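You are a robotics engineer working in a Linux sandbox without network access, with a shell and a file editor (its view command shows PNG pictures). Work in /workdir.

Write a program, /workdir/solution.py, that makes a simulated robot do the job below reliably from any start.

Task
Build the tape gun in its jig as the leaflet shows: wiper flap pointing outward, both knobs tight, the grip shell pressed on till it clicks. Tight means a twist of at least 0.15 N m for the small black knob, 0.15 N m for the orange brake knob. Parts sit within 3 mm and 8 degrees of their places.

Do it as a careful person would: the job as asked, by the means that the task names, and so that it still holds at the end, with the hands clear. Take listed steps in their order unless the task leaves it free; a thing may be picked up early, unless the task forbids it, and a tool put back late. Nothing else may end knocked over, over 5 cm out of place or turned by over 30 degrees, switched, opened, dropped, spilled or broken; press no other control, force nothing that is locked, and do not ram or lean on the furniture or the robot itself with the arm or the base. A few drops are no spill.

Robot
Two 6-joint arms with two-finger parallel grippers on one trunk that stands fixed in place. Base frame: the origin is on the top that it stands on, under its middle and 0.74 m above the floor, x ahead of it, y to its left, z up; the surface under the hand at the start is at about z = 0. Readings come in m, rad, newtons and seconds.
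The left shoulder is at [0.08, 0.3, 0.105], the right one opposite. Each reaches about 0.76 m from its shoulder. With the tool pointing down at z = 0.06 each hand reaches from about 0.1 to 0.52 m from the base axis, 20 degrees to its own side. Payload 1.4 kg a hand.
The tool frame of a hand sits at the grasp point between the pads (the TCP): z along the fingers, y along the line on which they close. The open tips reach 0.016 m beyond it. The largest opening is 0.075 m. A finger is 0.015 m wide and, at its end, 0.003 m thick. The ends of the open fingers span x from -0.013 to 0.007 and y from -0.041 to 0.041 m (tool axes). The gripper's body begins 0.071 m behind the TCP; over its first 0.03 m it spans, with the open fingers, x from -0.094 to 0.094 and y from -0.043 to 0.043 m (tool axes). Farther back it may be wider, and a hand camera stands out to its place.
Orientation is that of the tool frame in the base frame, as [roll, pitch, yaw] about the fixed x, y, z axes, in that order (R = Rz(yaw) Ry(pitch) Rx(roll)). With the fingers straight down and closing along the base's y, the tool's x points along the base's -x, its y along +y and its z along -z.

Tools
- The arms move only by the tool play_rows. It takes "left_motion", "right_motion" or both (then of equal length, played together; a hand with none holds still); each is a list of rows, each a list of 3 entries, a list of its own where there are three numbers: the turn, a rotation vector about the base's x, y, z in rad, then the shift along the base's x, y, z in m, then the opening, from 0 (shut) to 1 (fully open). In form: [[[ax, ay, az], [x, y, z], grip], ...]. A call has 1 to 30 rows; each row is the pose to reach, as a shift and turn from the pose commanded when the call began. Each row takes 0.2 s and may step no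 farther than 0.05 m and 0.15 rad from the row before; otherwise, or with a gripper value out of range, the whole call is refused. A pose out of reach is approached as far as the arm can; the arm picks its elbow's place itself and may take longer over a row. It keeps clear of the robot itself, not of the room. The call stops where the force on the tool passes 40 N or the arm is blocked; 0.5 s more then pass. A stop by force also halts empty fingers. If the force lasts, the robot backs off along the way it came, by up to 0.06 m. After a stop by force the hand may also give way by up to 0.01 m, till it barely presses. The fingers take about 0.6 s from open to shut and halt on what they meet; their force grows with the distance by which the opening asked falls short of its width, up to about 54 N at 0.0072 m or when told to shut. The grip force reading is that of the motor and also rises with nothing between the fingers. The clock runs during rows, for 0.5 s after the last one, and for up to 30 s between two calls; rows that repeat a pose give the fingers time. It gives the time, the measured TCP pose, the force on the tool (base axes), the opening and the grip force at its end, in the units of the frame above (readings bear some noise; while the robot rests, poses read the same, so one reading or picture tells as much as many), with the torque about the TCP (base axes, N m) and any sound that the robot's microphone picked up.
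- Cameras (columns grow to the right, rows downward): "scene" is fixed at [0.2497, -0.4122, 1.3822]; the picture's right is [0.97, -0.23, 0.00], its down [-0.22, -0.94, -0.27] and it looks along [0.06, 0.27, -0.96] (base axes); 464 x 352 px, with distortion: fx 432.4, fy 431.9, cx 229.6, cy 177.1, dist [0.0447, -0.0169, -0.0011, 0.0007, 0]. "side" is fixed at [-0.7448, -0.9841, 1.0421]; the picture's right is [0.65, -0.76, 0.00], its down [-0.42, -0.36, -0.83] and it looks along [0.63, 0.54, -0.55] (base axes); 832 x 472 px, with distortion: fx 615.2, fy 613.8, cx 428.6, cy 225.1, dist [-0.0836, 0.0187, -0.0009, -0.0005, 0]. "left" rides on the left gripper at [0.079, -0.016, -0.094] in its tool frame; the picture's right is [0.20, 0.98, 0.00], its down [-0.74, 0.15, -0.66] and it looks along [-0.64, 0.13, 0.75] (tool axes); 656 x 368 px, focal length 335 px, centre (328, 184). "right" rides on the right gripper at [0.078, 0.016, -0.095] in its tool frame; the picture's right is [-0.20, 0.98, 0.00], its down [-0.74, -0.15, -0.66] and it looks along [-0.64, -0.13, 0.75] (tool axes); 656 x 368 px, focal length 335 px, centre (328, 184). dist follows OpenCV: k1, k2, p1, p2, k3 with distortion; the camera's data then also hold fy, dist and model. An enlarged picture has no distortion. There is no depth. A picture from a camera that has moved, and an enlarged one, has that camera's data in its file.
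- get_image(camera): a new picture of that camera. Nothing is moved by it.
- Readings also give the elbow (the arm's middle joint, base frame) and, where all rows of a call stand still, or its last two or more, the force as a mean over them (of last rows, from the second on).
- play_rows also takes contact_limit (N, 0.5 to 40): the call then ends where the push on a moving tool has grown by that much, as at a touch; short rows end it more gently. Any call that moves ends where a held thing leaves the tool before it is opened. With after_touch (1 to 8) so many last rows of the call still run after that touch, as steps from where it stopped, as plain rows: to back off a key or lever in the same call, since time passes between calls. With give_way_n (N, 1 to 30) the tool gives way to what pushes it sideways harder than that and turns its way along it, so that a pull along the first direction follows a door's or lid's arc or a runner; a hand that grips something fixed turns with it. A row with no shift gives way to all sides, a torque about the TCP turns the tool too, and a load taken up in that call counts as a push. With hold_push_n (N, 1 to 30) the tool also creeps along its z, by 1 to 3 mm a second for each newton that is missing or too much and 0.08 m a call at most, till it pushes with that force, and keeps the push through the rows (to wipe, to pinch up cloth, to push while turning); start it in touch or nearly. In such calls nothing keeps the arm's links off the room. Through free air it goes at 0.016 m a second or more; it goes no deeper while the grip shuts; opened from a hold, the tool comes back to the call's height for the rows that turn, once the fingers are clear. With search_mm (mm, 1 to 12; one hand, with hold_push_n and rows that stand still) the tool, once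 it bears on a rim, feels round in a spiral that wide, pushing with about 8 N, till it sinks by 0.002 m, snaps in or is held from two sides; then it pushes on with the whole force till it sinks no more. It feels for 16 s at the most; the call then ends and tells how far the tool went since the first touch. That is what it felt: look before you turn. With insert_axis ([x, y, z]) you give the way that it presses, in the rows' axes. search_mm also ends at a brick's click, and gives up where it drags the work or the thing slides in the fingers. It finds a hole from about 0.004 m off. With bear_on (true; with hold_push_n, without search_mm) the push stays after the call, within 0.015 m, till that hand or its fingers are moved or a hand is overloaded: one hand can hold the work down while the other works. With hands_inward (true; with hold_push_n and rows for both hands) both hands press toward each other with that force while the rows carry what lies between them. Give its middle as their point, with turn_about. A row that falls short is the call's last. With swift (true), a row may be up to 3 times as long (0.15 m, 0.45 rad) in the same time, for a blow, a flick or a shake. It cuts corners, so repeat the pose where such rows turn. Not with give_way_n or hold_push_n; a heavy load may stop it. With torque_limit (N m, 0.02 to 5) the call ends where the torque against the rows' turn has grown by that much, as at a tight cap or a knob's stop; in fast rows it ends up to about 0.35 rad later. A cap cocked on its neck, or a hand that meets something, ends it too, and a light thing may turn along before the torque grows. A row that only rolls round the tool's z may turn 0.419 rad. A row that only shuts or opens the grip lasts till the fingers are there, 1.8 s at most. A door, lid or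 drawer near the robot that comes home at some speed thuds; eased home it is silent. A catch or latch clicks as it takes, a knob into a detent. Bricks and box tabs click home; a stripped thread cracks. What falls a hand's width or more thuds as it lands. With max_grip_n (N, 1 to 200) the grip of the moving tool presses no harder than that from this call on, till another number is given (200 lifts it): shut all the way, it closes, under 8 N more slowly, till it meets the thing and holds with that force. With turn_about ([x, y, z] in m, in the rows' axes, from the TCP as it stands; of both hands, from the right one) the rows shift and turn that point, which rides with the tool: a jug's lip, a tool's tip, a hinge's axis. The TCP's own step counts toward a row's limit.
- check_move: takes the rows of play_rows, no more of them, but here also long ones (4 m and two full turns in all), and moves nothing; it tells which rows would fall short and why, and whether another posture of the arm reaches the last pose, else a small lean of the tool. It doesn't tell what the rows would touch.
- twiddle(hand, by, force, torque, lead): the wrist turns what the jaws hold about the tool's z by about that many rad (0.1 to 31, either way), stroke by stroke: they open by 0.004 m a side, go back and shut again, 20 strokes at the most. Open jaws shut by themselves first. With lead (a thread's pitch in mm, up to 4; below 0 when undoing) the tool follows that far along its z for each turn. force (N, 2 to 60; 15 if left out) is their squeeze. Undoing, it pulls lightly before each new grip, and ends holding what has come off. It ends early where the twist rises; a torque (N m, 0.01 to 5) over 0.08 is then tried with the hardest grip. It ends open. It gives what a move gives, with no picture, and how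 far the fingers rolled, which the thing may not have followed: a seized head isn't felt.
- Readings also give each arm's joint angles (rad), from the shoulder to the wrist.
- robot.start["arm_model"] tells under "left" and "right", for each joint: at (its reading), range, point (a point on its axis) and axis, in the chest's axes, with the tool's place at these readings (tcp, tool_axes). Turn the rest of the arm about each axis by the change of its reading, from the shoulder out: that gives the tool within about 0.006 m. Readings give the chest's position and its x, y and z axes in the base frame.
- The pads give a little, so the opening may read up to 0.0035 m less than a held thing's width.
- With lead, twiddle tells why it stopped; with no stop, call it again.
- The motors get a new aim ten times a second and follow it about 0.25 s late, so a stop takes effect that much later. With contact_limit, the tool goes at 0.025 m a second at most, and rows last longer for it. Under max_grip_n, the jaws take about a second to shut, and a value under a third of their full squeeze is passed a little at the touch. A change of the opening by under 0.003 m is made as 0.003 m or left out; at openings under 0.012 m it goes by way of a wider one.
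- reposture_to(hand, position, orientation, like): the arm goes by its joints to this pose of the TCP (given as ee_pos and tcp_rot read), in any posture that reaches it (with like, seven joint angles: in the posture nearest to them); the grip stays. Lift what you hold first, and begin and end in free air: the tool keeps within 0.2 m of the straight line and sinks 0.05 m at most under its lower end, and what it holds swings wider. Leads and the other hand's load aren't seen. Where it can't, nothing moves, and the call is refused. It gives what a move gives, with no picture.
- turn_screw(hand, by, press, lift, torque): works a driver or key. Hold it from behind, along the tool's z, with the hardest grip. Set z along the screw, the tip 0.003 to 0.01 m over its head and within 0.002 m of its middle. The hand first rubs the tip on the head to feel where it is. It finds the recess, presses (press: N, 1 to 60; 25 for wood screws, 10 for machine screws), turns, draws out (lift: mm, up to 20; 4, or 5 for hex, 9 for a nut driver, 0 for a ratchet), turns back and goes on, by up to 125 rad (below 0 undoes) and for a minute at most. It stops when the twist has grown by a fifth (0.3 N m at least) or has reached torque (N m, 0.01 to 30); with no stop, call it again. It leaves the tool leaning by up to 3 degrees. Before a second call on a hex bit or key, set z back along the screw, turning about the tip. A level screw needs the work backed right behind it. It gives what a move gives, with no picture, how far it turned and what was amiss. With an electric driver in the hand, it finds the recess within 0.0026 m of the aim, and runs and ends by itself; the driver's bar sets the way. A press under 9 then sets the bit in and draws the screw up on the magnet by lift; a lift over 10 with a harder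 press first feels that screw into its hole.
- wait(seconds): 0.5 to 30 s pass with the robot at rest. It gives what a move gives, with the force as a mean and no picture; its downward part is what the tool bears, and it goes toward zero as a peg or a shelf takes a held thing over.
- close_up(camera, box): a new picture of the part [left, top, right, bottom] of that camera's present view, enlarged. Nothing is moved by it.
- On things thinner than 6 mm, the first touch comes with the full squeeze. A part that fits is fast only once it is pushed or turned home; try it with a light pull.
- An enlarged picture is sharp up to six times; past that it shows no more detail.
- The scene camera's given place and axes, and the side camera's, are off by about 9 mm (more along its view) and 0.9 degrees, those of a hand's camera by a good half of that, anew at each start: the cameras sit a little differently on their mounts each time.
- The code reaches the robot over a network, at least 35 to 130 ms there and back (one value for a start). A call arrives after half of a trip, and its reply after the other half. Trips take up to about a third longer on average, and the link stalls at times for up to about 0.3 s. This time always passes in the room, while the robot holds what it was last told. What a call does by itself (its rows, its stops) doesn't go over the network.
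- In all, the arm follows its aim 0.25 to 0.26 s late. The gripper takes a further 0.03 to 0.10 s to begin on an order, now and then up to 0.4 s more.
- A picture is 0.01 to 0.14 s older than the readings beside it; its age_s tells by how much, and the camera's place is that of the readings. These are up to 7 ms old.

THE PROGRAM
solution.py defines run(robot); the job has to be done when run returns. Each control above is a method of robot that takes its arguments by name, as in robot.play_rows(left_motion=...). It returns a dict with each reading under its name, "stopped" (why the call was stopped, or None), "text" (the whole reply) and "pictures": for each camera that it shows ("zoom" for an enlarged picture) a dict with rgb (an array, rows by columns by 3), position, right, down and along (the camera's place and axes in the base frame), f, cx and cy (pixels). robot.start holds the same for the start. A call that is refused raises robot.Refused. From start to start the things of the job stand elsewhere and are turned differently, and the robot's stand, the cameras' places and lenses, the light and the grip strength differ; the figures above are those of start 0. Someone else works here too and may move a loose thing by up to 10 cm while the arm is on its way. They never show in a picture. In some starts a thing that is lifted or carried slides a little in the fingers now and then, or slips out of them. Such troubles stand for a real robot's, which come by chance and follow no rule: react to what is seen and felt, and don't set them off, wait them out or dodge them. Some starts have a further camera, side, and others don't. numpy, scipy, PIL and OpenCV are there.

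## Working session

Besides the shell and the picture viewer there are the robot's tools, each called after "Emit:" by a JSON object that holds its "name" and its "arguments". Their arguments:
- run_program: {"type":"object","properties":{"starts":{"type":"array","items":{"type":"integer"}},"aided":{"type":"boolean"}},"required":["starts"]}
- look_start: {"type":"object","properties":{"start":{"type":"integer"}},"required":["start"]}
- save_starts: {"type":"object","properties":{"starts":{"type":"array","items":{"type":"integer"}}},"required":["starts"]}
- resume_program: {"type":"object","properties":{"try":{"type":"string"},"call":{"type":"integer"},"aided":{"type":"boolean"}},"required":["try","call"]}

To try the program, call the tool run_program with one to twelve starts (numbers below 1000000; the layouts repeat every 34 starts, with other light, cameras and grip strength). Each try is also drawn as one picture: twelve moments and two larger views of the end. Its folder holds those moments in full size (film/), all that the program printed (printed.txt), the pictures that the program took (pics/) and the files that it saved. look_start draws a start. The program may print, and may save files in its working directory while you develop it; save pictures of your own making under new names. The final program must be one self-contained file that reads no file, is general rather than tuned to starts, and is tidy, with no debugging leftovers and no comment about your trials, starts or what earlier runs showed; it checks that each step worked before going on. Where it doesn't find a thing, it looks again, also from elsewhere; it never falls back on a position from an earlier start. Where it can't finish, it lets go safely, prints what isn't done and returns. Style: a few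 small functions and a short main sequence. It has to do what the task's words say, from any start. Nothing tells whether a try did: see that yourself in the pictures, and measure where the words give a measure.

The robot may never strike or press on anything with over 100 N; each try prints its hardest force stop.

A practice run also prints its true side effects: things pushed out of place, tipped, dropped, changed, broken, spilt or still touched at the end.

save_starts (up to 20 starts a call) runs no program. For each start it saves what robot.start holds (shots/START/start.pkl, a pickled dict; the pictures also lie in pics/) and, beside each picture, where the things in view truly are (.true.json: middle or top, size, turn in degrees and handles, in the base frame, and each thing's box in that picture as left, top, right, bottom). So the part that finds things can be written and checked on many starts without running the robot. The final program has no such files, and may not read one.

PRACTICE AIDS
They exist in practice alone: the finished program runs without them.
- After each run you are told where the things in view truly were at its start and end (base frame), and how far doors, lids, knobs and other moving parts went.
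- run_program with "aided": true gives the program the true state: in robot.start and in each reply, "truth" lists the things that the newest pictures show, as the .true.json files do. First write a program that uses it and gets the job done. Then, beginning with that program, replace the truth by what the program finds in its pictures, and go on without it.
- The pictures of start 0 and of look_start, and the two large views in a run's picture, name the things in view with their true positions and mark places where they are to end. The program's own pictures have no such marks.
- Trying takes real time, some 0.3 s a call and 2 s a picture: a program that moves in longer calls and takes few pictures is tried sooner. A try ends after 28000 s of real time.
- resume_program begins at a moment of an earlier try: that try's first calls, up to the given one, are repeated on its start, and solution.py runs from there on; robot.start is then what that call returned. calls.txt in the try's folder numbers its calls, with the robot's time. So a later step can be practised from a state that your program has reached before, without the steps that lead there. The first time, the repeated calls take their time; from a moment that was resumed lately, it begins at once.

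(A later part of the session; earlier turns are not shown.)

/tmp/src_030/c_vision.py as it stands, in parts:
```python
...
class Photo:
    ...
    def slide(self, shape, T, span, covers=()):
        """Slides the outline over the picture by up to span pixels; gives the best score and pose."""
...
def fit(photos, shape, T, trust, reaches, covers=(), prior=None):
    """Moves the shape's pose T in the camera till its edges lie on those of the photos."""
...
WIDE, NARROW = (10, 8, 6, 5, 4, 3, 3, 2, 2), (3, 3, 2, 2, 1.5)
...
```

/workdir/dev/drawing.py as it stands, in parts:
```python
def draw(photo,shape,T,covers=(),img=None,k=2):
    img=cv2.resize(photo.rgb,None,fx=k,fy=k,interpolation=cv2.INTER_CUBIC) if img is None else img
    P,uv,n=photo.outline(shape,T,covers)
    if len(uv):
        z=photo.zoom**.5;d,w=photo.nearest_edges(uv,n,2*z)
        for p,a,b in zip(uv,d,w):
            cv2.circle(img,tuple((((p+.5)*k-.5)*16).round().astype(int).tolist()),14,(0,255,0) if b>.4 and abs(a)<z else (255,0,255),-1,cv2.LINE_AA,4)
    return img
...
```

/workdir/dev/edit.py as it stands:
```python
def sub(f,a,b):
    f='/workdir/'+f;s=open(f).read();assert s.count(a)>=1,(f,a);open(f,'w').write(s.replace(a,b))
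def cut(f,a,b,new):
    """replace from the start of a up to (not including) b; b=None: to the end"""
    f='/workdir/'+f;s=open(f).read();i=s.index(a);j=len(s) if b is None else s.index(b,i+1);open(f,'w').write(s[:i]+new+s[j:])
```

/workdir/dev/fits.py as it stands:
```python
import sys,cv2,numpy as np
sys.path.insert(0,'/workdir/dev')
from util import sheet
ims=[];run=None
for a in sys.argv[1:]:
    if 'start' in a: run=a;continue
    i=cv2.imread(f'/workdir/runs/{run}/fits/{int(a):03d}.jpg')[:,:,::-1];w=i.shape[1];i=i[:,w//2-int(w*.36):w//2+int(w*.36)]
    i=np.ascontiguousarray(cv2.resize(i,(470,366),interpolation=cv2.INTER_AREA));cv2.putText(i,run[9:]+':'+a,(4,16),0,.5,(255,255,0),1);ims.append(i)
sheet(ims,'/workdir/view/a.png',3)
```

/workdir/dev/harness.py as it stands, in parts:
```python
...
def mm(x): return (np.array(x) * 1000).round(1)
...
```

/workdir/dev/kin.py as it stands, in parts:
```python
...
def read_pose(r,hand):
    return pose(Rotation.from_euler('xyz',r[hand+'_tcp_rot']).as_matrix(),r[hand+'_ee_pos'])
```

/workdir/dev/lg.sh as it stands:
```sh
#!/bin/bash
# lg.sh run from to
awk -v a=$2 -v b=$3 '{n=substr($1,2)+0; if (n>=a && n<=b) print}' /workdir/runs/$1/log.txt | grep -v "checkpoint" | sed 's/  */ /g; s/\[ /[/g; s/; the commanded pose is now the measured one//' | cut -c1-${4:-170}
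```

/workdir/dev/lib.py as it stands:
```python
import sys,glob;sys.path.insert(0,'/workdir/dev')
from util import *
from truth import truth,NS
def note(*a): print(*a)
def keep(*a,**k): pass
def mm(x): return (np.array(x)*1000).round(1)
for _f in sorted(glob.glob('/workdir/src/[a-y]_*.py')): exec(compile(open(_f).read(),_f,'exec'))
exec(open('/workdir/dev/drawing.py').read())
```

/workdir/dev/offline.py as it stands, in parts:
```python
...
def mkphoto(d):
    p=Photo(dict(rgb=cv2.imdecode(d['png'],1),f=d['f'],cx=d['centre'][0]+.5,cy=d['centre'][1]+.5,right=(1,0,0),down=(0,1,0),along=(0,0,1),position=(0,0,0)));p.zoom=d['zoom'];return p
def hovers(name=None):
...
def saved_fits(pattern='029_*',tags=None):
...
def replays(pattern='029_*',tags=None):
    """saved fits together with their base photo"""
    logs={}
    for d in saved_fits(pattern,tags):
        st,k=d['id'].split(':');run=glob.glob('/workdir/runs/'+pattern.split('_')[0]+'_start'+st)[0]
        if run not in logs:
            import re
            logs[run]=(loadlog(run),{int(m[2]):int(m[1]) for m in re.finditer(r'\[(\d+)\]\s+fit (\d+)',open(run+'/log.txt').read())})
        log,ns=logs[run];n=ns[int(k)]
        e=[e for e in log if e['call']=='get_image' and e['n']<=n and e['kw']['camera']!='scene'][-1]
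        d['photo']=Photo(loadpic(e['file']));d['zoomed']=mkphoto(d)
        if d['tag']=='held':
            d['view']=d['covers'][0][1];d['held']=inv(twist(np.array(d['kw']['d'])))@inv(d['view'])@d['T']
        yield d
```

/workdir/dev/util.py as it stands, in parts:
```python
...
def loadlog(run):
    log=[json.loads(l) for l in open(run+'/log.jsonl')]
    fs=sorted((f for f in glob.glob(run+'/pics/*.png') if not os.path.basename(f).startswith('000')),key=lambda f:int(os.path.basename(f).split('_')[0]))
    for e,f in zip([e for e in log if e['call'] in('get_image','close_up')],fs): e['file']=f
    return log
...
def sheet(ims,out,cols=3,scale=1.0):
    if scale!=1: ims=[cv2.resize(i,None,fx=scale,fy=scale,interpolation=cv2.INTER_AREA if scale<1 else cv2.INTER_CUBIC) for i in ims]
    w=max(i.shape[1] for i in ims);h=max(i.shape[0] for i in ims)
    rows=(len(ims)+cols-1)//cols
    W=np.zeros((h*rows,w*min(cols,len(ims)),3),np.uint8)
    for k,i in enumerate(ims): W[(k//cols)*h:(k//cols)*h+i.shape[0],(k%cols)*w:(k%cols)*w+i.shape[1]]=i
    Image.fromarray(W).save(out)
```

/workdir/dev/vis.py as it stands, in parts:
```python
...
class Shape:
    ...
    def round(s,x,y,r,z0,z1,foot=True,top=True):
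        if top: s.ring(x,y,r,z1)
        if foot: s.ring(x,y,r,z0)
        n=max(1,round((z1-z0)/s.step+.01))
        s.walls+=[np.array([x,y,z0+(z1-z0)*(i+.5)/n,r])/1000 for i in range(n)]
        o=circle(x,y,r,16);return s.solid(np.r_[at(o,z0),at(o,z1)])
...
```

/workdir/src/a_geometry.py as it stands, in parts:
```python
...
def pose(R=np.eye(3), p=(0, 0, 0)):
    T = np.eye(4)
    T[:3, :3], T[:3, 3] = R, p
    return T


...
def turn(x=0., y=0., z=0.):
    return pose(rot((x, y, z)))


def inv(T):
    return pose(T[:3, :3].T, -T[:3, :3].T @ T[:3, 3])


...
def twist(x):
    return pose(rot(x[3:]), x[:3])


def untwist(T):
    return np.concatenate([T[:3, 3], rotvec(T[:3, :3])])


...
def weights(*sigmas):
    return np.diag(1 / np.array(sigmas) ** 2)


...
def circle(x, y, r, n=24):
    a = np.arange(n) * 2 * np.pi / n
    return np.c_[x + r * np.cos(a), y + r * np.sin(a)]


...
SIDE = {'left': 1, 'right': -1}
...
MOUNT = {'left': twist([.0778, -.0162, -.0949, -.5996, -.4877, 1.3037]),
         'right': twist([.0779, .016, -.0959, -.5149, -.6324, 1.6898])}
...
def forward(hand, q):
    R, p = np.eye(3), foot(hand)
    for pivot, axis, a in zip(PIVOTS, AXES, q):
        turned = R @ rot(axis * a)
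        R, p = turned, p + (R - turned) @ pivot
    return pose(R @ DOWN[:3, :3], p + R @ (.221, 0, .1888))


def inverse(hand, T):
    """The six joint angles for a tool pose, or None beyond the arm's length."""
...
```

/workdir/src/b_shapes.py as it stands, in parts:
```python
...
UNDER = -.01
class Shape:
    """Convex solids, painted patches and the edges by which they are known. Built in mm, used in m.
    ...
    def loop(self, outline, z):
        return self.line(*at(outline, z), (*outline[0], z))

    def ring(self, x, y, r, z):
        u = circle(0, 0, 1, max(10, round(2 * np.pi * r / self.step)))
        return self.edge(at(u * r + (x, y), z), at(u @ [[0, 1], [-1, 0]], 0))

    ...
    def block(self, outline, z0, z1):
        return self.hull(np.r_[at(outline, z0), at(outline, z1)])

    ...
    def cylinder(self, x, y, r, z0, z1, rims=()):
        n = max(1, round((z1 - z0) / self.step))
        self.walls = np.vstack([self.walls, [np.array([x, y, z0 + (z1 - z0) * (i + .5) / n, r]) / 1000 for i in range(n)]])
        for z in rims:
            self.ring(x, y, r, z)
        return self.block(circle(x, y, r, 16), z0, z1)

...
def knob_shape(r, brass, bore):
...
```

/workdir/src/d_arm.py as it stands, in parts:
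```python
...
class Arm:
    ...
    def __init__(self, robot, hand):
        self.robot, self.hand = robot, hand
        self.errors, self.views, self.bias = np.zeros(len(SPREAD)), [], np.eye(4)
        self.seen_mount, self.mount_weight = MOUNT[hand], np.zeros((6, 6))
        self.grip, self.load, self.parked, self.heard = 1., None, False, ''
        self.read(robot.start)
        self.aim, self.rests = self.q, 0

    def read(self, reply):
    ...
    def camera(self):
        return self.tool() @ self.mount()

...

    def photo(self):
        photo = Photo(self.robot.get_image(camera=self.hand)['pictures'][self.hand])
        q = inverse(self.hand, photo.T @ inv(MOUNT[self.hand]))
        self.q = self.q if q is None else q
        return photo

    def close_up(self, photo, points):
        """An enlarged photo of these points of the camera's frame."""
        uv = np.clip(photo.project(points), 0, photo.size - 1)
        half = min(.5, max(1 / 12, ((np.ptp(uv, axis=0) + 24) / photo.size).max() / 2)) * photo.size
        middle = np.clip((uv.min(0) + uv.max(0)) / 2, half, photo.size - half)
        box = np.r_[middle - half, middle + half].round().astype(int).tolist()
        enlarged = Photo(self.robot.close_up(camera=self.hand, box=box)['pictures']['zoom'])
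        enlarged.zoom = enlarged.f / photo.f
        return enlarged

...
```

```bash
cd /workdir && dev/lg.sh 036_start158 435 500 140; dev/lg.sh 036_start158 1221 1290 140 | grep -v "fit .* jig"
```

```text
[446] hub right cost 0.5 [0.3368 0.0594 -0.9397] [0.3376 0.0546 -0.9397]
[450] fit 113 hub share 0.72 n 438 d [-1.8 -4.1 -0.7] z [-0.9 4.2 1000. ]
[455] shut 35.5 [-0.6 0.8 -0.5 -1.9 -1.1 -3.5] [0.4 0.6 -0.3]
[459] fit 114 held share 0.60 n 377 d [3.1 -0.3 -3.1 3.2 2.2 4.4]
[459] fit 115 jig share 0.65 n 361 d [-1.3 1.1 -0.5]
[459] off [-2. -0.7] tool [0.9 -0. -1.9 8.8 18.1 -5.8]
[462] fit 116 held share 0.60 n 382 d [0.1 0. -0.2 2.6 0.2 1.8]
[462] fit 117 jig share 0.59 n 343 d [0. 0.4 0. ]
[462] off [3.1 -0.8] tool [-1.5 -1.1 4.9 4.7 6. -1.8]
[465] fit 118 held share 0.61 n 370 d [0.1 0.1 -0.2 -8.7 0.3 -22.9]
[465] fit 119 jig share 0.60 n 334 d [0.2 0.2 0. ]
[465] off [4. -0.2] tool [-3.2 -0.8 2.8 1. 2.6 0.4]
[468] fit 120 held share 0.60 n 378 d [0.1 -0.1 -0.1 0.7 0.5 5.2]
[468] fit 121 jig share 0.62 n 335 d [0.1 -0.3 -0.1]
[468] off [3.6 -0.8] tool [-2.5 -1.4 3.4 0.8 2.7 4.3]
[471] fit 122 held share 0.60 n 377 d [0. 0.1 -0.1 -2.6 -0.1 -10.5]
[471] fit 123 jig share 0.61 n 334 d [-0. 0.1 -0.1]
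[471] off [4.6 -0.6] tool [-4. -1.3 1.8 1.8 -1. 1.1]
[473] in [1. 2.2 79.1] [0.3 0.7 1.6]
[474] down 0 [1.9 2.1 78.7] [-2. -1.1 2.6]
[475] down 0.004 [2.3 0.9 78.8] [-0.5 -0.2 1.4]
[476] down 0.005 [4. 2. 79.7] [-1.5 -0.3 -0.2]
[479] fit 124 held share 0.61 n 376 d [0. -0. -0.1 -7.7 1. -14.8]
[479] fit 125 jig share 0.67 n 297 d [-0.4 0.7 -0.4]
[479] off [7.9 1.9] tool [-8.5 0.1 -1.6 -14.5 -23.2 8.1]
[482] fit 126 held share 0.60 n 384 d [0. 0.1 -0.1 -0.6 1.2 -7. ]
[482] fit 127 jig share 0.60 n 336 d [0.3 -0.5 0.4]
[482] off [4.7 -0.8] tool [-3.7 -1.5 3.1 2.3 2.4 1.5]
[485] fit 128 held share 0.61 n 381 d [0. -0.1 -0. -0.8 -0.5 5.5]
[485] fit 129 jig share 0.61 n 334 d [-0.2 0.2 -0.1]
[485] off [4.4 -0.8] tool [-3.4 -1.6 2.7 -1.4 -0.1 1.3]
[488] fit 130 held share 0.60 n 383 d [0. 0.1 -0. 1.4 0.8 -3.4]
[488] fit 131 jig share 0.61 n 334 d [0.2 -0.2 -0. ]
[488] off [4.2 -1.1] tool [-3.3 -1.7 2.6 5.1 2.6 3.9]
[491] fit 132 held share 0.59 n 385 d [0. 0. -0.1 -0.8 -0.8 -4.2]
[491] fit 133 jig share 0.62 n 335 d [-0.1 0.3 -0.2]
[491] off [4.1 0.3] tool [-2.9 -0.4 4. -1.2 0.1 0.2]
[493] in [1. 2.1 79.2] [-0.1 -0.4 0.7]
[494] down 0 [1.8 1.6 79.1] [1.3 2. 7.7]
[495] down 0.004 [1.8 2. 79.5] [0. -0.3 2.3]
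[496] down 0.005 [3.1 2.3 79.7] [-2.5 -1.8 0.1]
[499] fit 134 held share 0.58 n 389 d [0.7 0.2 -1.6 -0. -19.6 -3. ]
[499] fit 135 jig share 0.65 n 307 d [-0. -0.2 0.1]
[499] off [4.8 2.8] tool [-5.2 1.5 -2.6 -14.1 -37.8 7.7]
[1221] fit 381 orange knob share 0.81 n 217 d [-0.1 -0.6 0.1] z [-0.8 0.8 1000. ]
[1221] tight after 38.5 [-0.1 -0.6 0.1] 
[1233] grip shell right cost 1.0 [0. -0. -1.] [0. -0. -1.]
[1237] fit 382 grip shell share 0.78 n 636 d [-3.1 -3.3 0.5] z [0.8 0.1 1000. ]
[1242] shut 29.3 [1. -0.6 0.4 4.6 6.4 -0.3] [0.4 -0.3 0. ]
[1247] fit 383 held share 0.70 n 526 d [0.2 -0.3 -1.9 -12.6 -28.1 -13.8]
[1247] off [0.2 1.8] tool [-1.3 -0.6 -4.1 -21.2 -25.9 -10.6]
[1250] fit 385 held share 0.67 n 522 d [0.1 -0.1 -0.1 7.6 0.5 5.6]
[1250] off [0.6 2.4] tool [-2.6 -0.5 3.7 5.8 2.8 6. ]
[1253] fit 387 held share 0.67 n 536 d [0.8 0.2 -1. -34.6 18. -0.2]
[1253] off [0.9 0.4] tool [-0.6 -1.3 1. -34.2 16.2 0.9]
[1256] fit 389 held share 0.67 n 537 d [-0.1 -0.1 0. -0.9 -3.5 0.2]
[1256] off [0.5 2. ] tool [-2. -0.4 2.6 -6.5 -3.1 2.3]
[1259] fit 391 held share 0.68 n 537 d [-0.1 0.1 0. 7.7 -2.4 -1.6]
[1259] off [1.7 1.1] tool [-1.1 -1.5 2.7 4.9 -2.6 0.3]
[1261] in [-0.8 -1.4 4. ] [0.6 0.9 3. ]
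[1262] down 0 [-0.7 -1.6 3.6] [-2.1 0.8 4.4]
[1263] down 0.004 [-0.5 -1.5 4.4] [-0.4 0.3 4. ]
[1264] down 0.005 [-0.8 -1.2 4.4] [-1. -0.8 1.5]
[1269] fit 394 grip shell share 0.70 n 668 d [-0.1 0.3 0.3] z [19.8 -3.6 999.8]
[1269] placed [0.3 1.3 27.4] 
[1283] heard snap
[1283] pressed 45.0 [0.9 -0.7 1.8 -24.4 -46. 1.7] [-3.8 -2.6 22.6]
```

```bash
cd /workdir && cat > /tmp/a.py <<'E'
exec(open('/workdir/dev/offline.py').read())
import json
run,a,b=sys.argv[1],int(sys.argv[2]),int(sys.argv[3])
for l in open('runs/%s/log.jsonl'%run):
    e=json.loads(l)
    if a<=e['n']<=b and e['call']=='play_rows':
        h='right' if 'right_motion' in e['kw'] else 'left';rows=e['kw'][h+'_motion'];r=e['r']
        q=np.array(r[h+'_joint angles'])[[0,1,3,4,5,6]]
        extra=[x for x in r['text'].split('\n') if not x.startswith(('left','right_','chest','time','right joints'))]
        print(e['n'],len(rows),'cmd',mm(rows[-1][1]),mm(rows[-1][0]),'pos',mm(r[h+'_ee_pos']),q,'%.1f'%r['time_s'],extra)
E
python3 /tmp/a.py 036_start158 455 492 | cut -c1-260
```

```text
455 3 cmd [0. 0. 0.] [0. 0. 0.] pos [ 452.2 -259.    35.5] [ 0.093  0.333  1.799  0.627  1.518 -0.089] 1120.4 []
456 3 cmd [-0.2 -0.5 14.7] [-0.7  0.5 -1.1] pos [ 449.8 -259.7   44.3] [ 0.091  0.325  1.772  0.677  1.518 -0.089] 1121.7 []
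457 23 cmd [-70.  248.5  90.2] [ 20.   19.9 -14.3] pos [381.5 -10.8 136.1] [0.744 0.489 1.166 1.171 1.733 0.541] 1127.1 []
460 25 cmd [ 5.3 -0.  -7.2] [ 1.  -1.9  0.9] pos [386.6 -11.6 130.3] [0.733 0.483 1.197 1.129 1.731 0.534] 1135.9 []
463 25 cmd [0.7 0.4 1.8] [ 4.6 -3.3 -0.9] pos [387.6 -11.1 132.9] [0.733 0.483 1.189 1.133 1.731 0.534] 1144.5 []
466 25 cmd [ 0.1 -0.2 -0.4] [ 0.2 -0.2 -0.1] pos [387.2 -11.6 131.9] [0.733 0.482 1.196 1.127 1.731 0.538] 1153.6 []
469 25 cmd [0.1 0.2 0.2] [-1.5 -0.7  1.3] pos [388.2 -11.5 133.7] [0.733 0.483 1.187 1.133 1.733 0.532] 1162.2 []
472 25 cmd [ 0.  -0.1 -0.3] [ 1.   1.  -0.1] pos [387.1 -10.8 131.8] [0.735 0.483 1.192 1.129 1.733 0.534] 1170.8 []
473 20 cmd [  0.1  -0.2 -13. ] [ 0.2  0.6 -0.4] pos [388.4  -9.8 129.5] [0.735 0.459 1.246 1.073 1.731 0.532] 1175.5 []
474 12 cmd [-0.   0.  -6.9] [ 0. -0. -0.] pos [388.8  -9.9 129. ] [0.733 0.447 1.267 1.052 1.73  0.532] 1178.5 []
475 30 cmd [ 0. -0.  9.] [-0.  0.  0.] pos [389.7 -10.7 129.2] [0.73  0.463 1.241 1.077 1.73  0.534] 1185.2 []
476 30 cmd [ 0.  0. -0.] [ 0. -0. -0.] pos [390.7  -9.7 129. ] [0.731 0.464 1.237 1.073 1.733 0.532] 1191.9 []
477 4 cmd [ 3.3  1.5 17.2] [ 17.8 -23.9  -0.8] pos [390.9 -10.2 139.1] [0.73  0.468 1.192 1.114 1.733 0.531] 1193.4 []
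480 25 cmd [-2.8 -2.1 -6. ] [-19.8  22.2   0.7] pos [388.4 -11.9 132.7] [0.731 0.483 1.19  1.129 1.733 0.532] 1202.2 []
483 25 cmd [-0.4  0.4 -0.5] [ 1.5 -0.3  0.3] pos [388. -12. 133.] [0.731 0.48  1.196 1.127 1.733 0.531] 1211.2 []
486 25 cmd [ 0.2  0.1 -0.1] [-2.5  0.1 -0.1] pos [387.9 -12.  132.8] [0.733 0.483 1.189 1.133 1.737 0.536] 1220.1 []
489 25 cmd [-0.1  0.3 -0.2] [ 2.7 -0.1  1.2] pos [387.9 -11.  131.5] [0.733 0.482 1.199 1.121 1.731 0.532] 1229.2 []
492 25 cmd [ 0.2 -0.4  0.4] [ 0.   0.8 -0.4] pos [388.3 -12.  133. ] [0.731 0.483 1.189 1.131 1.731 0.532] 1237.8 []
```

```bash
cd /workdir && cat dev/util.py | head -40; cat > /tmp/a.py <<'E'
exec(open('/workdir/dev/offline.py').read())
import json
for run in sorted(glob.glob('runs/036_*')):
    log=loadlog(run);out={'left':[],'right':[]}
    J={}
    for l in open(run+'/log.jsonl'):
        e=json.loads(l);J[e['n']]=e
    last=None
    for e in log:
        j=J.get(e['n'])
        if j and 'left_joint angles' in j['r']: last=j['r']
        if e['call']=='get_image' and e['kw']['camera']!='scene':
            h=e['kw']['camera'];d=json.load(open(e['file'].replace('.png','.json')))
            u,_,v=np.linalg.svd(np.array([d['right'],d['down'],d['along']]).T);T=pose(u@v,d['position'])
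            q=last[h+'_joint angles'];s=SIDE[h];q=np.array([-s*q[0],q[1],q[3]-np.pi/2,q[4]-np.pi/2,s*(q[5]-np.pi/2),s*q[6]])
            out[h].append(untwist(inv(forward(h,q))@T@inv(MOUNT[h])))
    print(run[-3:],*[(h,mm(np.median(v,axis=0)),mm(np.std(v,axis=0))[:3]) for h,v in out.items()])
E
python3 /tmp/a.py | sed 's/array//g'
```

```text
import json,glob,os,sys,pickle
import numpy as np,cv2
from PIL import Image
np.set_printoptions(precision=4,suppress=True,linewidth=170)
def loadpic(path):
    p=json.load(open(path[:-4]+'.json'));p['rgb']=np.array(Image.open(path).convert('RGB'));return p
def loadlog(run):
    log=[json.loads(l) for l in open(run+'/log.jsonl')]
    fs=sorted((f for f in glob.glob(run+'/pics/*.png') if not os.path.basename(f).startswith('000')),key=lambda f:int(os.path.basename(f).split('_')[0]))
    for e,f in zip([e for e in log if e['call'] in('get_image','close_up')],fs): e['file']=f
    return log
def backproject(p,uv,z):
    d=np.array(p['along'])+np.array(p['right'])*(uv[0]-p['cx'])/p['f']+np.array(p['down'])*(uv[1]-p['cy'])/p['f']
    o=np.array(p['position']);return o+d*(z-o[2])/d[2]
def sheet(ims,out,cols=3,scale=1.0):
    if scale!=1: ims=[cv2.resize(i,None,fx=scale,fy=scale,interpolation=cv2.INTER_AREA if scale<1 else cv2.INTER_CUBIC) for i in ims]
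    w=max(i.shape[1] for i in ims);h=max(i.shape[0] for i in ims)
    rows=(len(ims)+cols-1)//cols
    W=np.zeros((h*rows,w*min(cols,len(ims)),3),np.uint8)
    for k,i in enumerate(ims): W[(k//cols)*h:(k//cols)*h+i.shape[0],(k%cols)*w:(k%cols)*w+i.shape[1]]=i
    Image.fromarray(W).save(out)
158 ('left', ([-0.3, -0.4,  0.1,  0.7,  0.3,  0.7]), ([0.3, 0.5, 0.3])) ('right', ([-2.9, -1.2,  2.8,  0. ,  0.3,  1.4]), ([0.6, 0.4, 0.4]))
160 ('left', ([-0.1, -0.6,  0.2,  0.7, -0.8,  1.5]), ([0.4, 0.3, 0.3])) ('right', ([-0.3, -0.7, -0.2,  0.8, -0.3,  1.1]), ([0.6, 0.5, 0.3]))
161 ('left', ([ 0.3,  0. , -0.1,  0.2, -0.5, -0.2]), ([0.4, 0.5, 0.2])) ('right', ([ 0.2,  0.5, -0.1,  0.1, -0.1, -0.1]), ([0.6, 0.7, 0.3]))
162 ('left', ([-0.2, -0.5, -0. ,  1.4, -1.2,  0.7]), ([0.4, 0.5, 0.3])) ('right', ([-0.3, -0.5,  0.3,  1.5,  0.3, -0.2]), ([0.5, 0.4, 0.3]))
163 ('left', ([ 0.4,  0. , -0.1,  0.1, -0.7,  0.3]), ([0.3, 0.4, 0.3])) ('right', ([-0.1,  0.6, -0.1,  0.8, -0.2, -0.1]), ([0.4, 0.6, 0.3]))
164 ('left', ([-0.1, -0.2,  0.2,  0.5,  0.8,  0.4]), ([0.4, 0.3, 0.3])) ('right', ([-0.3, -0.3,  0.4, -0.2,  0.4,  0.3]), ([0.5, 0.3, 0.3]))
165 ('left', ([ 0.2, -0.3,  0.1,  0.6,  0.2,  0.2]), ([0.4, 0.3, 0.3])) ('right', ([ 0.2,  0.2,  0.1, -0.3,  0.4,  0.2]), ([0.5, 0.6, 0.3]))
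166 ('left', ([ 0.1, -0.4,  0.1,  0.1,  0.3, -0.3]), ([0.5, 0.4, 0.3])) ('right', ([ 0.6, -0.4,  0.7,  0. ,  0.4, -0.2]), ([0.5, 0.6, 0.4]))
168 ('left', ([ 0. ,  0.3, -0.2,  0.4, -0.4,  0.2]), ([0.3, 0.3, 0.3])) ('right', ([-0.5,  0.2,  0.4,  0.2,  0.5, -0. ]), ([0.4, 0.5, 0.3]))
169 ('left', ([ 1. , -0. ,  0.7,  1.1, -2.1, -1.9]), ([0.2, 0.3, 0.3])) ('right', ([ 0.3,  0.6,  0.1,  1.3,  0.7, -1. ]), ([0.5, 0.5, 0.3]))
177 ('left', ([ 0.1, -0.5,  0.2,  0.2,  0.4,  1.7]), ([0.4, 0.4, 0.3])) ('right', ([ 0.1, -0.5, -0.1, -0.3,  0.1,  1.5]), ([0.6, 0.5, 0.3]))
188 ('left', ([-0.2,  0.5,  0.1, -0.5, -0.3, -0.4]), ([0.5, 0.4, 0.2])) ('right', ([-1.3,  0.7,  0.4, -0.4, -0.8,  0.2]), ([0.6, 0.6, 0.4]))
```

```bash
cd /workdir && cat > /tmp/a.py <<'E'
exec(open('/workdir/dev/offline.py').read())
import json
ee=lambda r,h: pose(Rotation.from_euler('xyz',r[h+'_tcp_rot']).as_matrix(),r[h+'_ee_pos'])
def qq(r,h):
    q=r[h+'_joint angles'];s=SIDE[h];return np.array([-s*q[0],q[1],q[3]-np.pi/2,q[4]-np.pi/2,s*(q[5]-np.pi/2),s*q[6]])
for run in ['runs/036_start158','runs/036_start188','runs/036_start160']:
    log=loadlog(run);out={'left':[],'right':[]};o2={'left':[],'right':[]};o3={'left':[],'right':[]}
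    last=None
    for e in log:
        if 'left_joint angles' in e['r']:
            last=e['r']
            for h in SIDE: o2[h].append(untwist(inv(forward(h,qq(last,h)))@ee(last,h)))
        if e['call']=='get_image' and e['kw']['camera']!='scene':
            h=e['kw']['camera'];d=json.load(open(e['file'].replace('.png','.json')))
            u,_,v=np.linalg.svd(np.array([d['right'],d['down'],d['along']]).T);T=pose(u@v,d['position'])
            out[h].append(untwist(inv(ee(last,h))@T@inv(MOUNT[h])))
    for h in SIDE:
        d=json.load(open(run+'/pics/000_%s.json'%h));u,_,v=np.linalg.svd(np.array([d['right'],d['down'],d['along']]).T);T=pose(u@v,d['position'])
        print(run[-3:],h,'ee->photo',mm(np.median(out[h],axis=0)),mm(np.std(out[h],axis=0)),'start',mm(untwist(inv(ee(log[0]['r'],h))@T@inv(MOUNT[h]))))
        print('        q->ee',mm(np.median(o2[h],axis=0)),mm(np.std(o2[h],axis=0)))
print(e['r'].keys() if 0 else [k for x in log if x['call']=='get_image' for k in x['r']][:6])
E
python3 /tmp/a.py
```

```text
158 left ee->photo [-0.2 -0.4  0.2  0.6  0.5  1. ] [0.3 0.4 0.2 1.1 0.8 0.8] start [-0.2 -0.8  0.2  0.4  0.1  1.8]
        q->ee [ 0.1 -0.1  0.1  0.3  0.7 -0.5] [0.2 0.2 0.3 0.8 1.  1. ]
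158 right ee->photo [-2.8 -1.2  2.8 -0.   0.3  1.4] [0.5 0.4 0.3 0.9 0.8 0.7] start [-2.7 -1.   2.7 -0.8  0.9  0.6]
        q->ee [-0.1  0.   0.  -0.2 -0.2 -0.1] [0.3 0.2 0.3 0.9 1.  0.9]
188 left ee->photo [-0.2  0.5  0.  -0.3 -0.1 -0.3] [0.4 0.4 0.2 0.9 0.9 0.7] start [-0.3  0.8 -0.1 -0.5 -0.3 -0.6]
        q->ee [ 0.  -0.   0.1 -0.2  0.1  0. ] [0.2 0.2 0.2 1.1 1.1 1. ]
188 right ee->photo [-1.4  0.6  0.2 -0.1 -0.8 -0.5] [0.7 0.6 0.3 0.6 0.7 0.4] start [ 0.   1.4 -0.3 -1.  -1.1 -0.8]
        q->ee [0.  0.1 0.1 0.5 0.6 0.4] [0.2 0.2 0.2 0.9 1.1 0.8]
160 left ee->photo [-0.2 -0.5  0.   0.7 -0.5  1.5] [0.4 0.3 0.2 0.7 0.8 0.7] start [ 0.2 -1.   0.   1.6 -0.2  2.3]
        q->ee [-0.  -0.2  0.3  1.9  0.7  0. ] [0.2 0.2 0.2 1.1 1.  1. ]
160 right ee->photo [-0.4 -0.8 -0.1  0.8 -0.1  1.5] [0.6 0.4 0.2 0.9 0.7 0.6] start [-0.3 -0.9 -0.   0.3  0.5  1.5]
        q->ee [ 0.   0.   0.  -0.1 -0.  -0.2] [0.3 0.2 0.2 1.1 1.1 1. ]
['stopped', 'text', 'taken', 'stopped', 'text', 'taken']
```

```bash
cd /workdir && python3 - <<'E'
import sys;sys.path.insert(0,'dev')
from edit import *
f='src/d_arm.py'
cut(f,"    def photo(self):","    def close_up(",'''    def photo(self):
        """A photo from the hand camera. The place given with it, less its usual offset, tells the joint angles of that moment."""
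        photo = Photo(self.robot.get_image(camera=self.hand)['pictures'][self.hand])
        T = photo.T @ inv(MOUNT[self.hand])
        self.offsets.append(untwist(inv(T) @ forward(self.hand, self.q)))
        q = inverse(self.hand, T @ twist(np.median(self.offsets, axis=0)))
        self.q = self.q if q is None else q
        return photo

''')
sub(f,"self.seen_mount, self.mount_weight = MOUNT[hand], np.zeros((6, 6))","self.seen_mount, self.mount_weight, self.offsets = MOUNT[hand], np.zeros((6, 6)), []")
E
for s in 177 188 162; do n=$(grep TROUBLE runs/036_start$s/log.txt | head -1 | sed 's/\[\([0-9]*\)\].*/\1/'); echo == $s; dev/lg.sh 036_start$s $((n-12)) $((n+32)) 150 | grep -v "fit .* jig"; done
```

```text
== 177
[248] cover right cost 1.0 [0.1727 0.0182 -0.9848] [0.0019 0.1736 -0.9848]
[253] fit 54 cover share 0.91 n 334 d [0.2 4.1 0.2] z [0.1 -2. 1000. ]
[258] shut 0.0 [0.2 -0.3 -0.5 -2.8 -2.6 -3.2] [0.7 0.1 0.3]
[258] TROUBLE the fingers missed the cover
[272] found cover 0.99 [135.5 76.7 0. ] 1.0
[277] lies {1: (0.89, 391), -1: (0.76, 390)}
[278] fit 56 cover share 0.89 n 396 d [0.1 -0.1 0. ] z [5.8 5.4 1000. ]
[278] cover right cost 1.2 [0.1669 0.014 -0.9859] [0.0019 0.1736 -0.9848]
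[285] fit 57 cover share 0.91 n 324 d [0.5 1.5 -0.1] z [0.1 -3.8 1000. ]
[290] shut 55.0 [-0.6 0.9 -0.4 -2.8 -4. 0.6] [-0.6 -2.3 0.4]
== 188
[271] black knob right cost 4.4 relay [-0.2227 0.603 -0.766 ] [0. 0.6428 -0.766 ]
[277] fit 53 black knob share 0.67 n 194 d [1.1 1.1 -0.3] z [3.6 2.7 1000. ]
[277] black knob right cost 4.4 relay [0.3834 0.5118 -0.7688] [0. 0.6428 -0.766 ]
[278] travel lack 5
[279] stopped: out of reach
[279] TROUBLE the right arm was held up on its way
[292] black knob left cost 5.5 [-0.0036 -0.0027 -1. ] [-0. 0. -1.]
[296] fit 54 black knob share 0.81 n 197 d [1.9 -2. 0.7] z [1.1 -5.4 1000. ]
[301] shut 22.0 [-0.1 0.2 0.6 0.2 -0.8 -2.8] [0.1 0.7 0.4]
[305] fit 55 held share 0.71 n 171 d [-0.8 -0.2 -0.8 -9.1 0.3 -3.3]
[305] off [0.5 0.1] tool [-0.6 -0.4 -8.7 -8.4 1.9 2.2]
[308] fit 57 held share 0.70 n 176 d [0.1 -0. -0.2 11.4 4.9 -14.7]
[308] off [0.3 1.5] tool [-1. 1.4 0.5 12. 5.6 -16.1]
[311] fit 59 held share 0.68 n 179 d [-0. 0. 0.1 -2.1 -1.6 5. ]
[311] off [-0.1 -0.2] tool [0.2 -0.2 0.5 -3.4 -2.3 5.6]
== 162
[443] fit 83 tape roll share 0.77 n 540 d [0. 1.4 -0.8] z [5.4 2.3 1000. ]
[448] shut 57.1 [-1.7 0.8 -4.1 0.3 -1.5 -0.4] [-0.6 1.6 -0.1]
[450] stopped: stopped in row 6 (left hand): the held thing left the tool
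[450] TROUBLE the tape roll slipped out of the fingers
[463] found tape roll 0.98 [270.6 -152.2 -0. ] 1.0
[467] lies {0: (0.29, 310), 1: (0.85, 538)}
[468] fit 85 tape roll share 0.85 n 538 d [0. -0. 0.] z [0.2 0.9 1000. ]
[468] tape roll left cost 0.7 [0.1177 -0.3219 -0.9394] [0.337 -0.0583 -0.9397]
[475] fit 86 tape roll share 0.76 n 531 d [-0.7 -0.9 -0.3] z [3.8 1.6 1000. ]
[480] shut 57.1 [0.3 -0.5 -0.7 -3.2 2.4 -2.5] [0.5 -0.8 -0.5]
```

```bash
cd /workdir && python3 dev/fits.py 035_start155 83 84 85 87 && python3 - <<'E'
import json
last=None
for l in open('/workdir/runs/035_start155/log.jsonl'):
    e=json.loads(l)
    for t in e['r'].get('truth',[]):
        if 'black' in t['name']:
            s=(t.get('middle'),t.get('yaw'),t.get('tilt'))
            if s!=last and e['n']>520: print(e['n'],s)
            last=s
E
dev/lg.sh 035_start155 573 680 130 | grep -v "fit .* jig"
```

```text
524 (None, -166.0, 64)
525 (None, -151.0, 180)
[573] fit 87 black knob share 0.59 n 164 d [-0. 0. -0.] z [13.6 -7.5 -999.9]
[573] black knob left cost 11.7 relay [0.6297 -0.3694 -0.6834] [-0.3473 -0.6016 -0.7193]
[577] fit 88 black knob share 0.51 n 121 d [-4.4 3.4 2. ] z [20.5 -26.5 -999.4]
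[582] shut 0.0 [0.6 -0.7 0.8 1.6 0.4 1.8] [0.1 0.2 -0.1]
[582] TROUBLE the fingers missed the black knob
[600] jig not seen 0.7928430796500434 55
[601] lies {0: (0.28, 162), 1: (0.38, 204), -1: (0.53, 158)}
[602] fit 89 black knob share 0.62 n 155 d [0.9 -0.1 -0.8] z [6.8 7.4 -999.9]
[602] black knob left cost 13.2 relay [0.5325 -0.4838 -0.6945] [-0.3473 -0.6016 -0.7193]
[606] fit 90 black knob share 0.54 n 139 d [2.5 1. 0.3] z [30.9 -20.5 -999.3]
[609] jig not seen 0.6856122233814987 28
[610] lies {0: (0.36, 40), 1: (0.46, 194), -1: (0.55, 161)}
[611] fit 91 black knob share 0.58 n 165 d [0.3 0.2 -0.5] z [-7.7 6.9 -999.9]
[611] TROUBLE no grasp takes the black knob to its place
[629] jig not seen 0.6952471190485873 31
[630] lies {0: (0.47, 26), 1: (0.47, 197), -1: (0.57, 158)}
[631] fit 92 black knob share 0.57 n 168 d [-0.2 0.2 -0.6] z [50.8 19.9 -998.5]
[634] jig not seen 0.6964972772701857 31
[635] lies {0: (0.4, 27), 1: (0.45, 201), -1: (0.54, 154)}
[636] fit 93 black knob share 0.57 n 165 d [-1.5 -1. 2.2] z [-6.9 69.9 -997.5]
[636] black knob left cost 13.8 relay [0.5341 -0.4266 -0.7299] [-0.3473 -0.6016 -0.7193]
[640] fit 94 black knob share 0.53 n 143 d [3.2 1.5 -0.2] z [21.7 -15.9 -999.6]
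[643] jig not seen 0.7330563946174559 28
[644] lies {0: (0.74, 10), 1: (0.46, 203), -1: (0.58, 157)}
[645] fit 95 black knob share 0.59 n 160 d [0.4 0.3 -0.9] z [-16.4 -0.7 -999.9]
[645] TROUBLE no grasp takes the black knob to its place
[663] jig not seen 0.7256143007995904 31
[664] lies {0: (0.34, 36), 1: (0.46, 201), -1: (0.54, 160)}
[665] fit 96 black knob share 0.59 n 167 d [-1.8 -1.2 3. ] z [-11.8 57.8 -998.3]
[665] black knob left cost 15.8 relay [0.5265 -0.44 -0.7275] [-0.3473 -0.6016 -0.7193]
[669] fit 97 black knob share 0.53 n 143 d [3.6 1.8 -0.8] z [18. -13.1 -999.8]
[672] jig not seen 0.6985233386346675 28
[673] lies {0: (0.33, 30), 1: (0.5, 194), -1: (0.58, 160)}
[674] fit 98 black knob share 0.58 n 158 d [0.5 0.4 -1. ] z [-8.3 -6.6 -999.9]
[674] TROUBLE no grasp takes the black knob to its place
```

View /workdir/view/a.png

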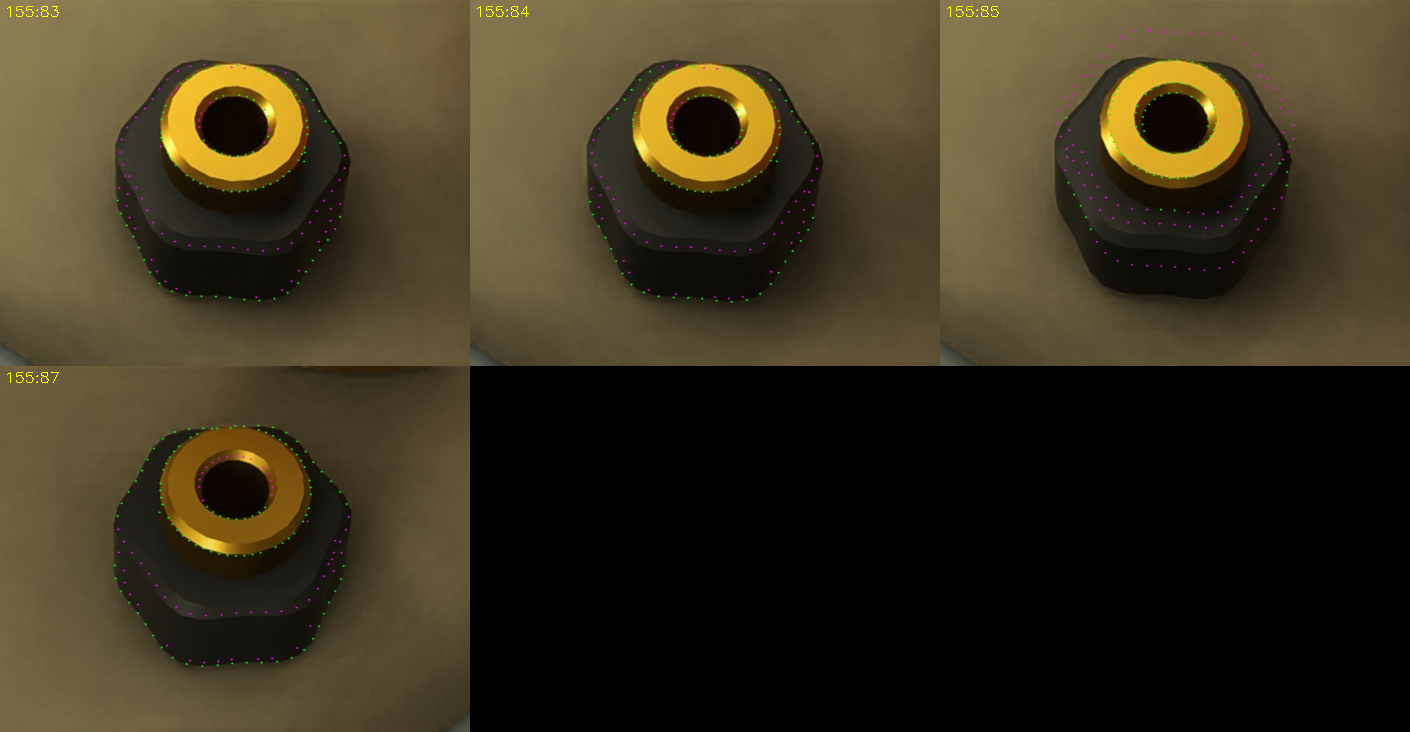

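```bash
cd /workdir && cat > /tmp/a.py <<'E'
exec(open('/workdir/dev/offline.py').read())
ds=[d for d in saved_fits('035_start155') if d['tag']=='black knob' and int(d['id'].split(':')[1]) in (83,87,88,89,90,91,94,95,97)]
for d in ds: d['p']=mkphoto(d)
def knob(z1,z2,c,r=11.45,brass=6.7,bore=3.32,ch=.72):
    lobes = lambda less: circle(0, 0, 1, 48) * (r - less + .05 * r * np.cos(np.arange(48) * np.pi / 4))[:, None]
    shape = Shape(1.6).loop(lobes(0), z2).loop(lobes(0), 14.75).loop(lobes(.95), 15.78).block(circle(0, 0, r * .95, 12), z1+.2, 15)
    shape.loop(lobes(c),z1)
    shape.step = .8
    shape.cylinder(0, 0, brass + .72, .7, 5.3, [ch]).ring(0, 0, brass, 16).ring(0, 0, bore + .72, 16).ring(0, 0, bore, 15.25)
    return shape.ring(0, 0, bore + .72, UNDER).ring(0,0,brass,UNDER).ring(0,0,bore,ch)
def score(s):
    out=[]
    for d in ds:
        tr=weights(.005,.005,.005,.05,.05,.2);best=None
        for a in (0,.15,-.15):
            f=fit([d['p']],s,d['p'].slide(s,d['T']@turn(z=a),24,d['covers'])[1],tr,WIDE[3:]+NARROW,d['covers'])
            best=f if best is None or f.share>best.share else best
        out.append(best)
    return out
for z1,z2,c in [(5.3,6.3,.95),(4.8,5.8,.95),(4.3,5.3,.95),(5,6,.95),(4.5,5.5,.95),(4,5,.95)]:
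    o=score(knob(z1,z2,c));print(z1,z2,c,np.round([f.share for f in o],2),np.mean([f.share for f in o]).round(3))
s=knob(4.8,5.8,.95);o=score(s)
sheet([draw(d['p'],s,f.T,d['covers'],k=1)[::-1,::-1] for d,f in zip(ds,o)][:6],'view/a.png',3,.7)
E
python3 /tmp/a.py
```

```text
5.3 6.3 0.95 [0.75 0.71 0.5  0.76 0.47 0.74 0.47 0.73 0.49] 0.625
4.8 5.8 0.95 [0.77 0.71 0.54 0.77 0.61 0.74 0.59 0.77 0.61] 0.68
4.3 5.3 0.95 [0.73 0.62 0.44 0.69 0.47 0.7  0.46 0.7  0.48] 0.587
5 6 0.95 [0.75 0.71 0.58 0.75 0.61 0.73 0.61 0.76 0.63] 0.681
4.5 5.5 0.95 [0.75 0.69 0.43 0.72 0.47 0.73 0.48 0.73 0.49] 0.611
4 5 0.95 [0.64 0.59 0.44 0.66 0.46 0.66 0.47 0.65 0.48] 0.56
```

View /workdir/view/a.png

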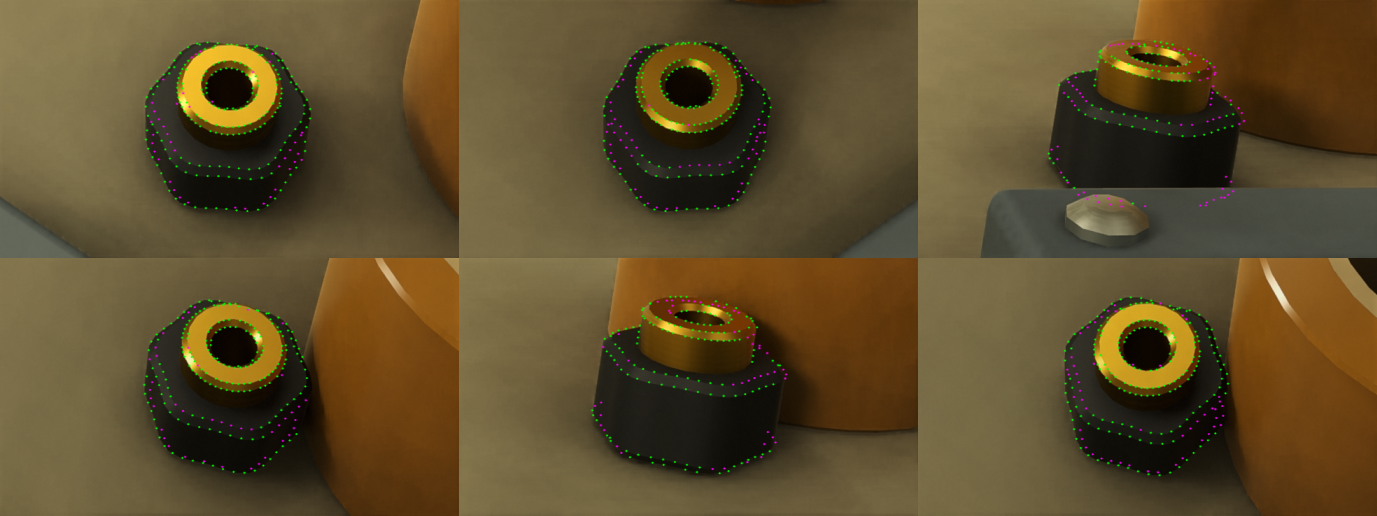

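```bash
cd /workdir && cat > /tmp/a.py <<'E'
exec(open('/workdir/dev/offline.py').read())
def knob(r,brass,bore,z1=5,z2=6):
    lobes = lambda less: circle(0, 0, 1, 48) * (r - less + .05 * r * np.cos(np.arange(48) * np.pi / 4))[:, None]
    shape = Shape(1.6).loop(lobes(.95),z1).loop(lobes(0), z2).loop(lobes(0), 14.75).loop(lobes(.95), 15.78).block(circle(0, 0, r * .95, 12), 5.3, 15)
    shape.step = .8
    shape.cylinder(0, 0, brass + .72, .7, 5.3, [.72]).ring(0, 0, brass, 16).ring(0, 0, bore + .72, 16).ring(0, 0, bore, 15.25)
    return shape.ring(0, 0, bore + .72, UNDER).ring(0,0,brass,UNDER).ring(0,0,bore,.72)
for name,a in ('black knob',(11.45,6.7,3.32)),('orange knob',(14.31,7.7,4.32)):
    old,new=knob_shape(*a),knob(*a);R={}
    for d in saved_fits('036_*',[name]):
        p=mkphoto(d);tr=weights(.003,.003,.003,.03,.03,.1)
        f,g=(fit([p],s,d['T'],tr,NARROW,d['covers']) for s in (old,new))
        R.setdefault(d['tag'],[]).append(np.r_[f.share,g.share,f.count/1000,g.count/1000,(g.T-f.T)[:3,3]])
    for k,v in R.items(): print(name,k,len(v),mm(np.mean(v,axis=0)),mm(np.std(v,axis=0))[4:])
E
python3 /tmp/a.py
```

```text
black knob black knob 39 [760.8 711.7 195.4 207.7  -0.    0.   -0.3] [0.  0.1 0.7]
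black knob held 48 [766.7 732.2 171.5 175.1  -0.   -0.1  -1. ] [0.  0.  0.4]
orange knob orange knob 37 [813.1 761.2 213.1 226.9  -0.    0.1  -0.4] [0.1 0.2 0.9]
orange knob held 55 [720.1 714.2 188.3 198.2   0.   -0.   -1. ] [0.  0.1 1. ]
```

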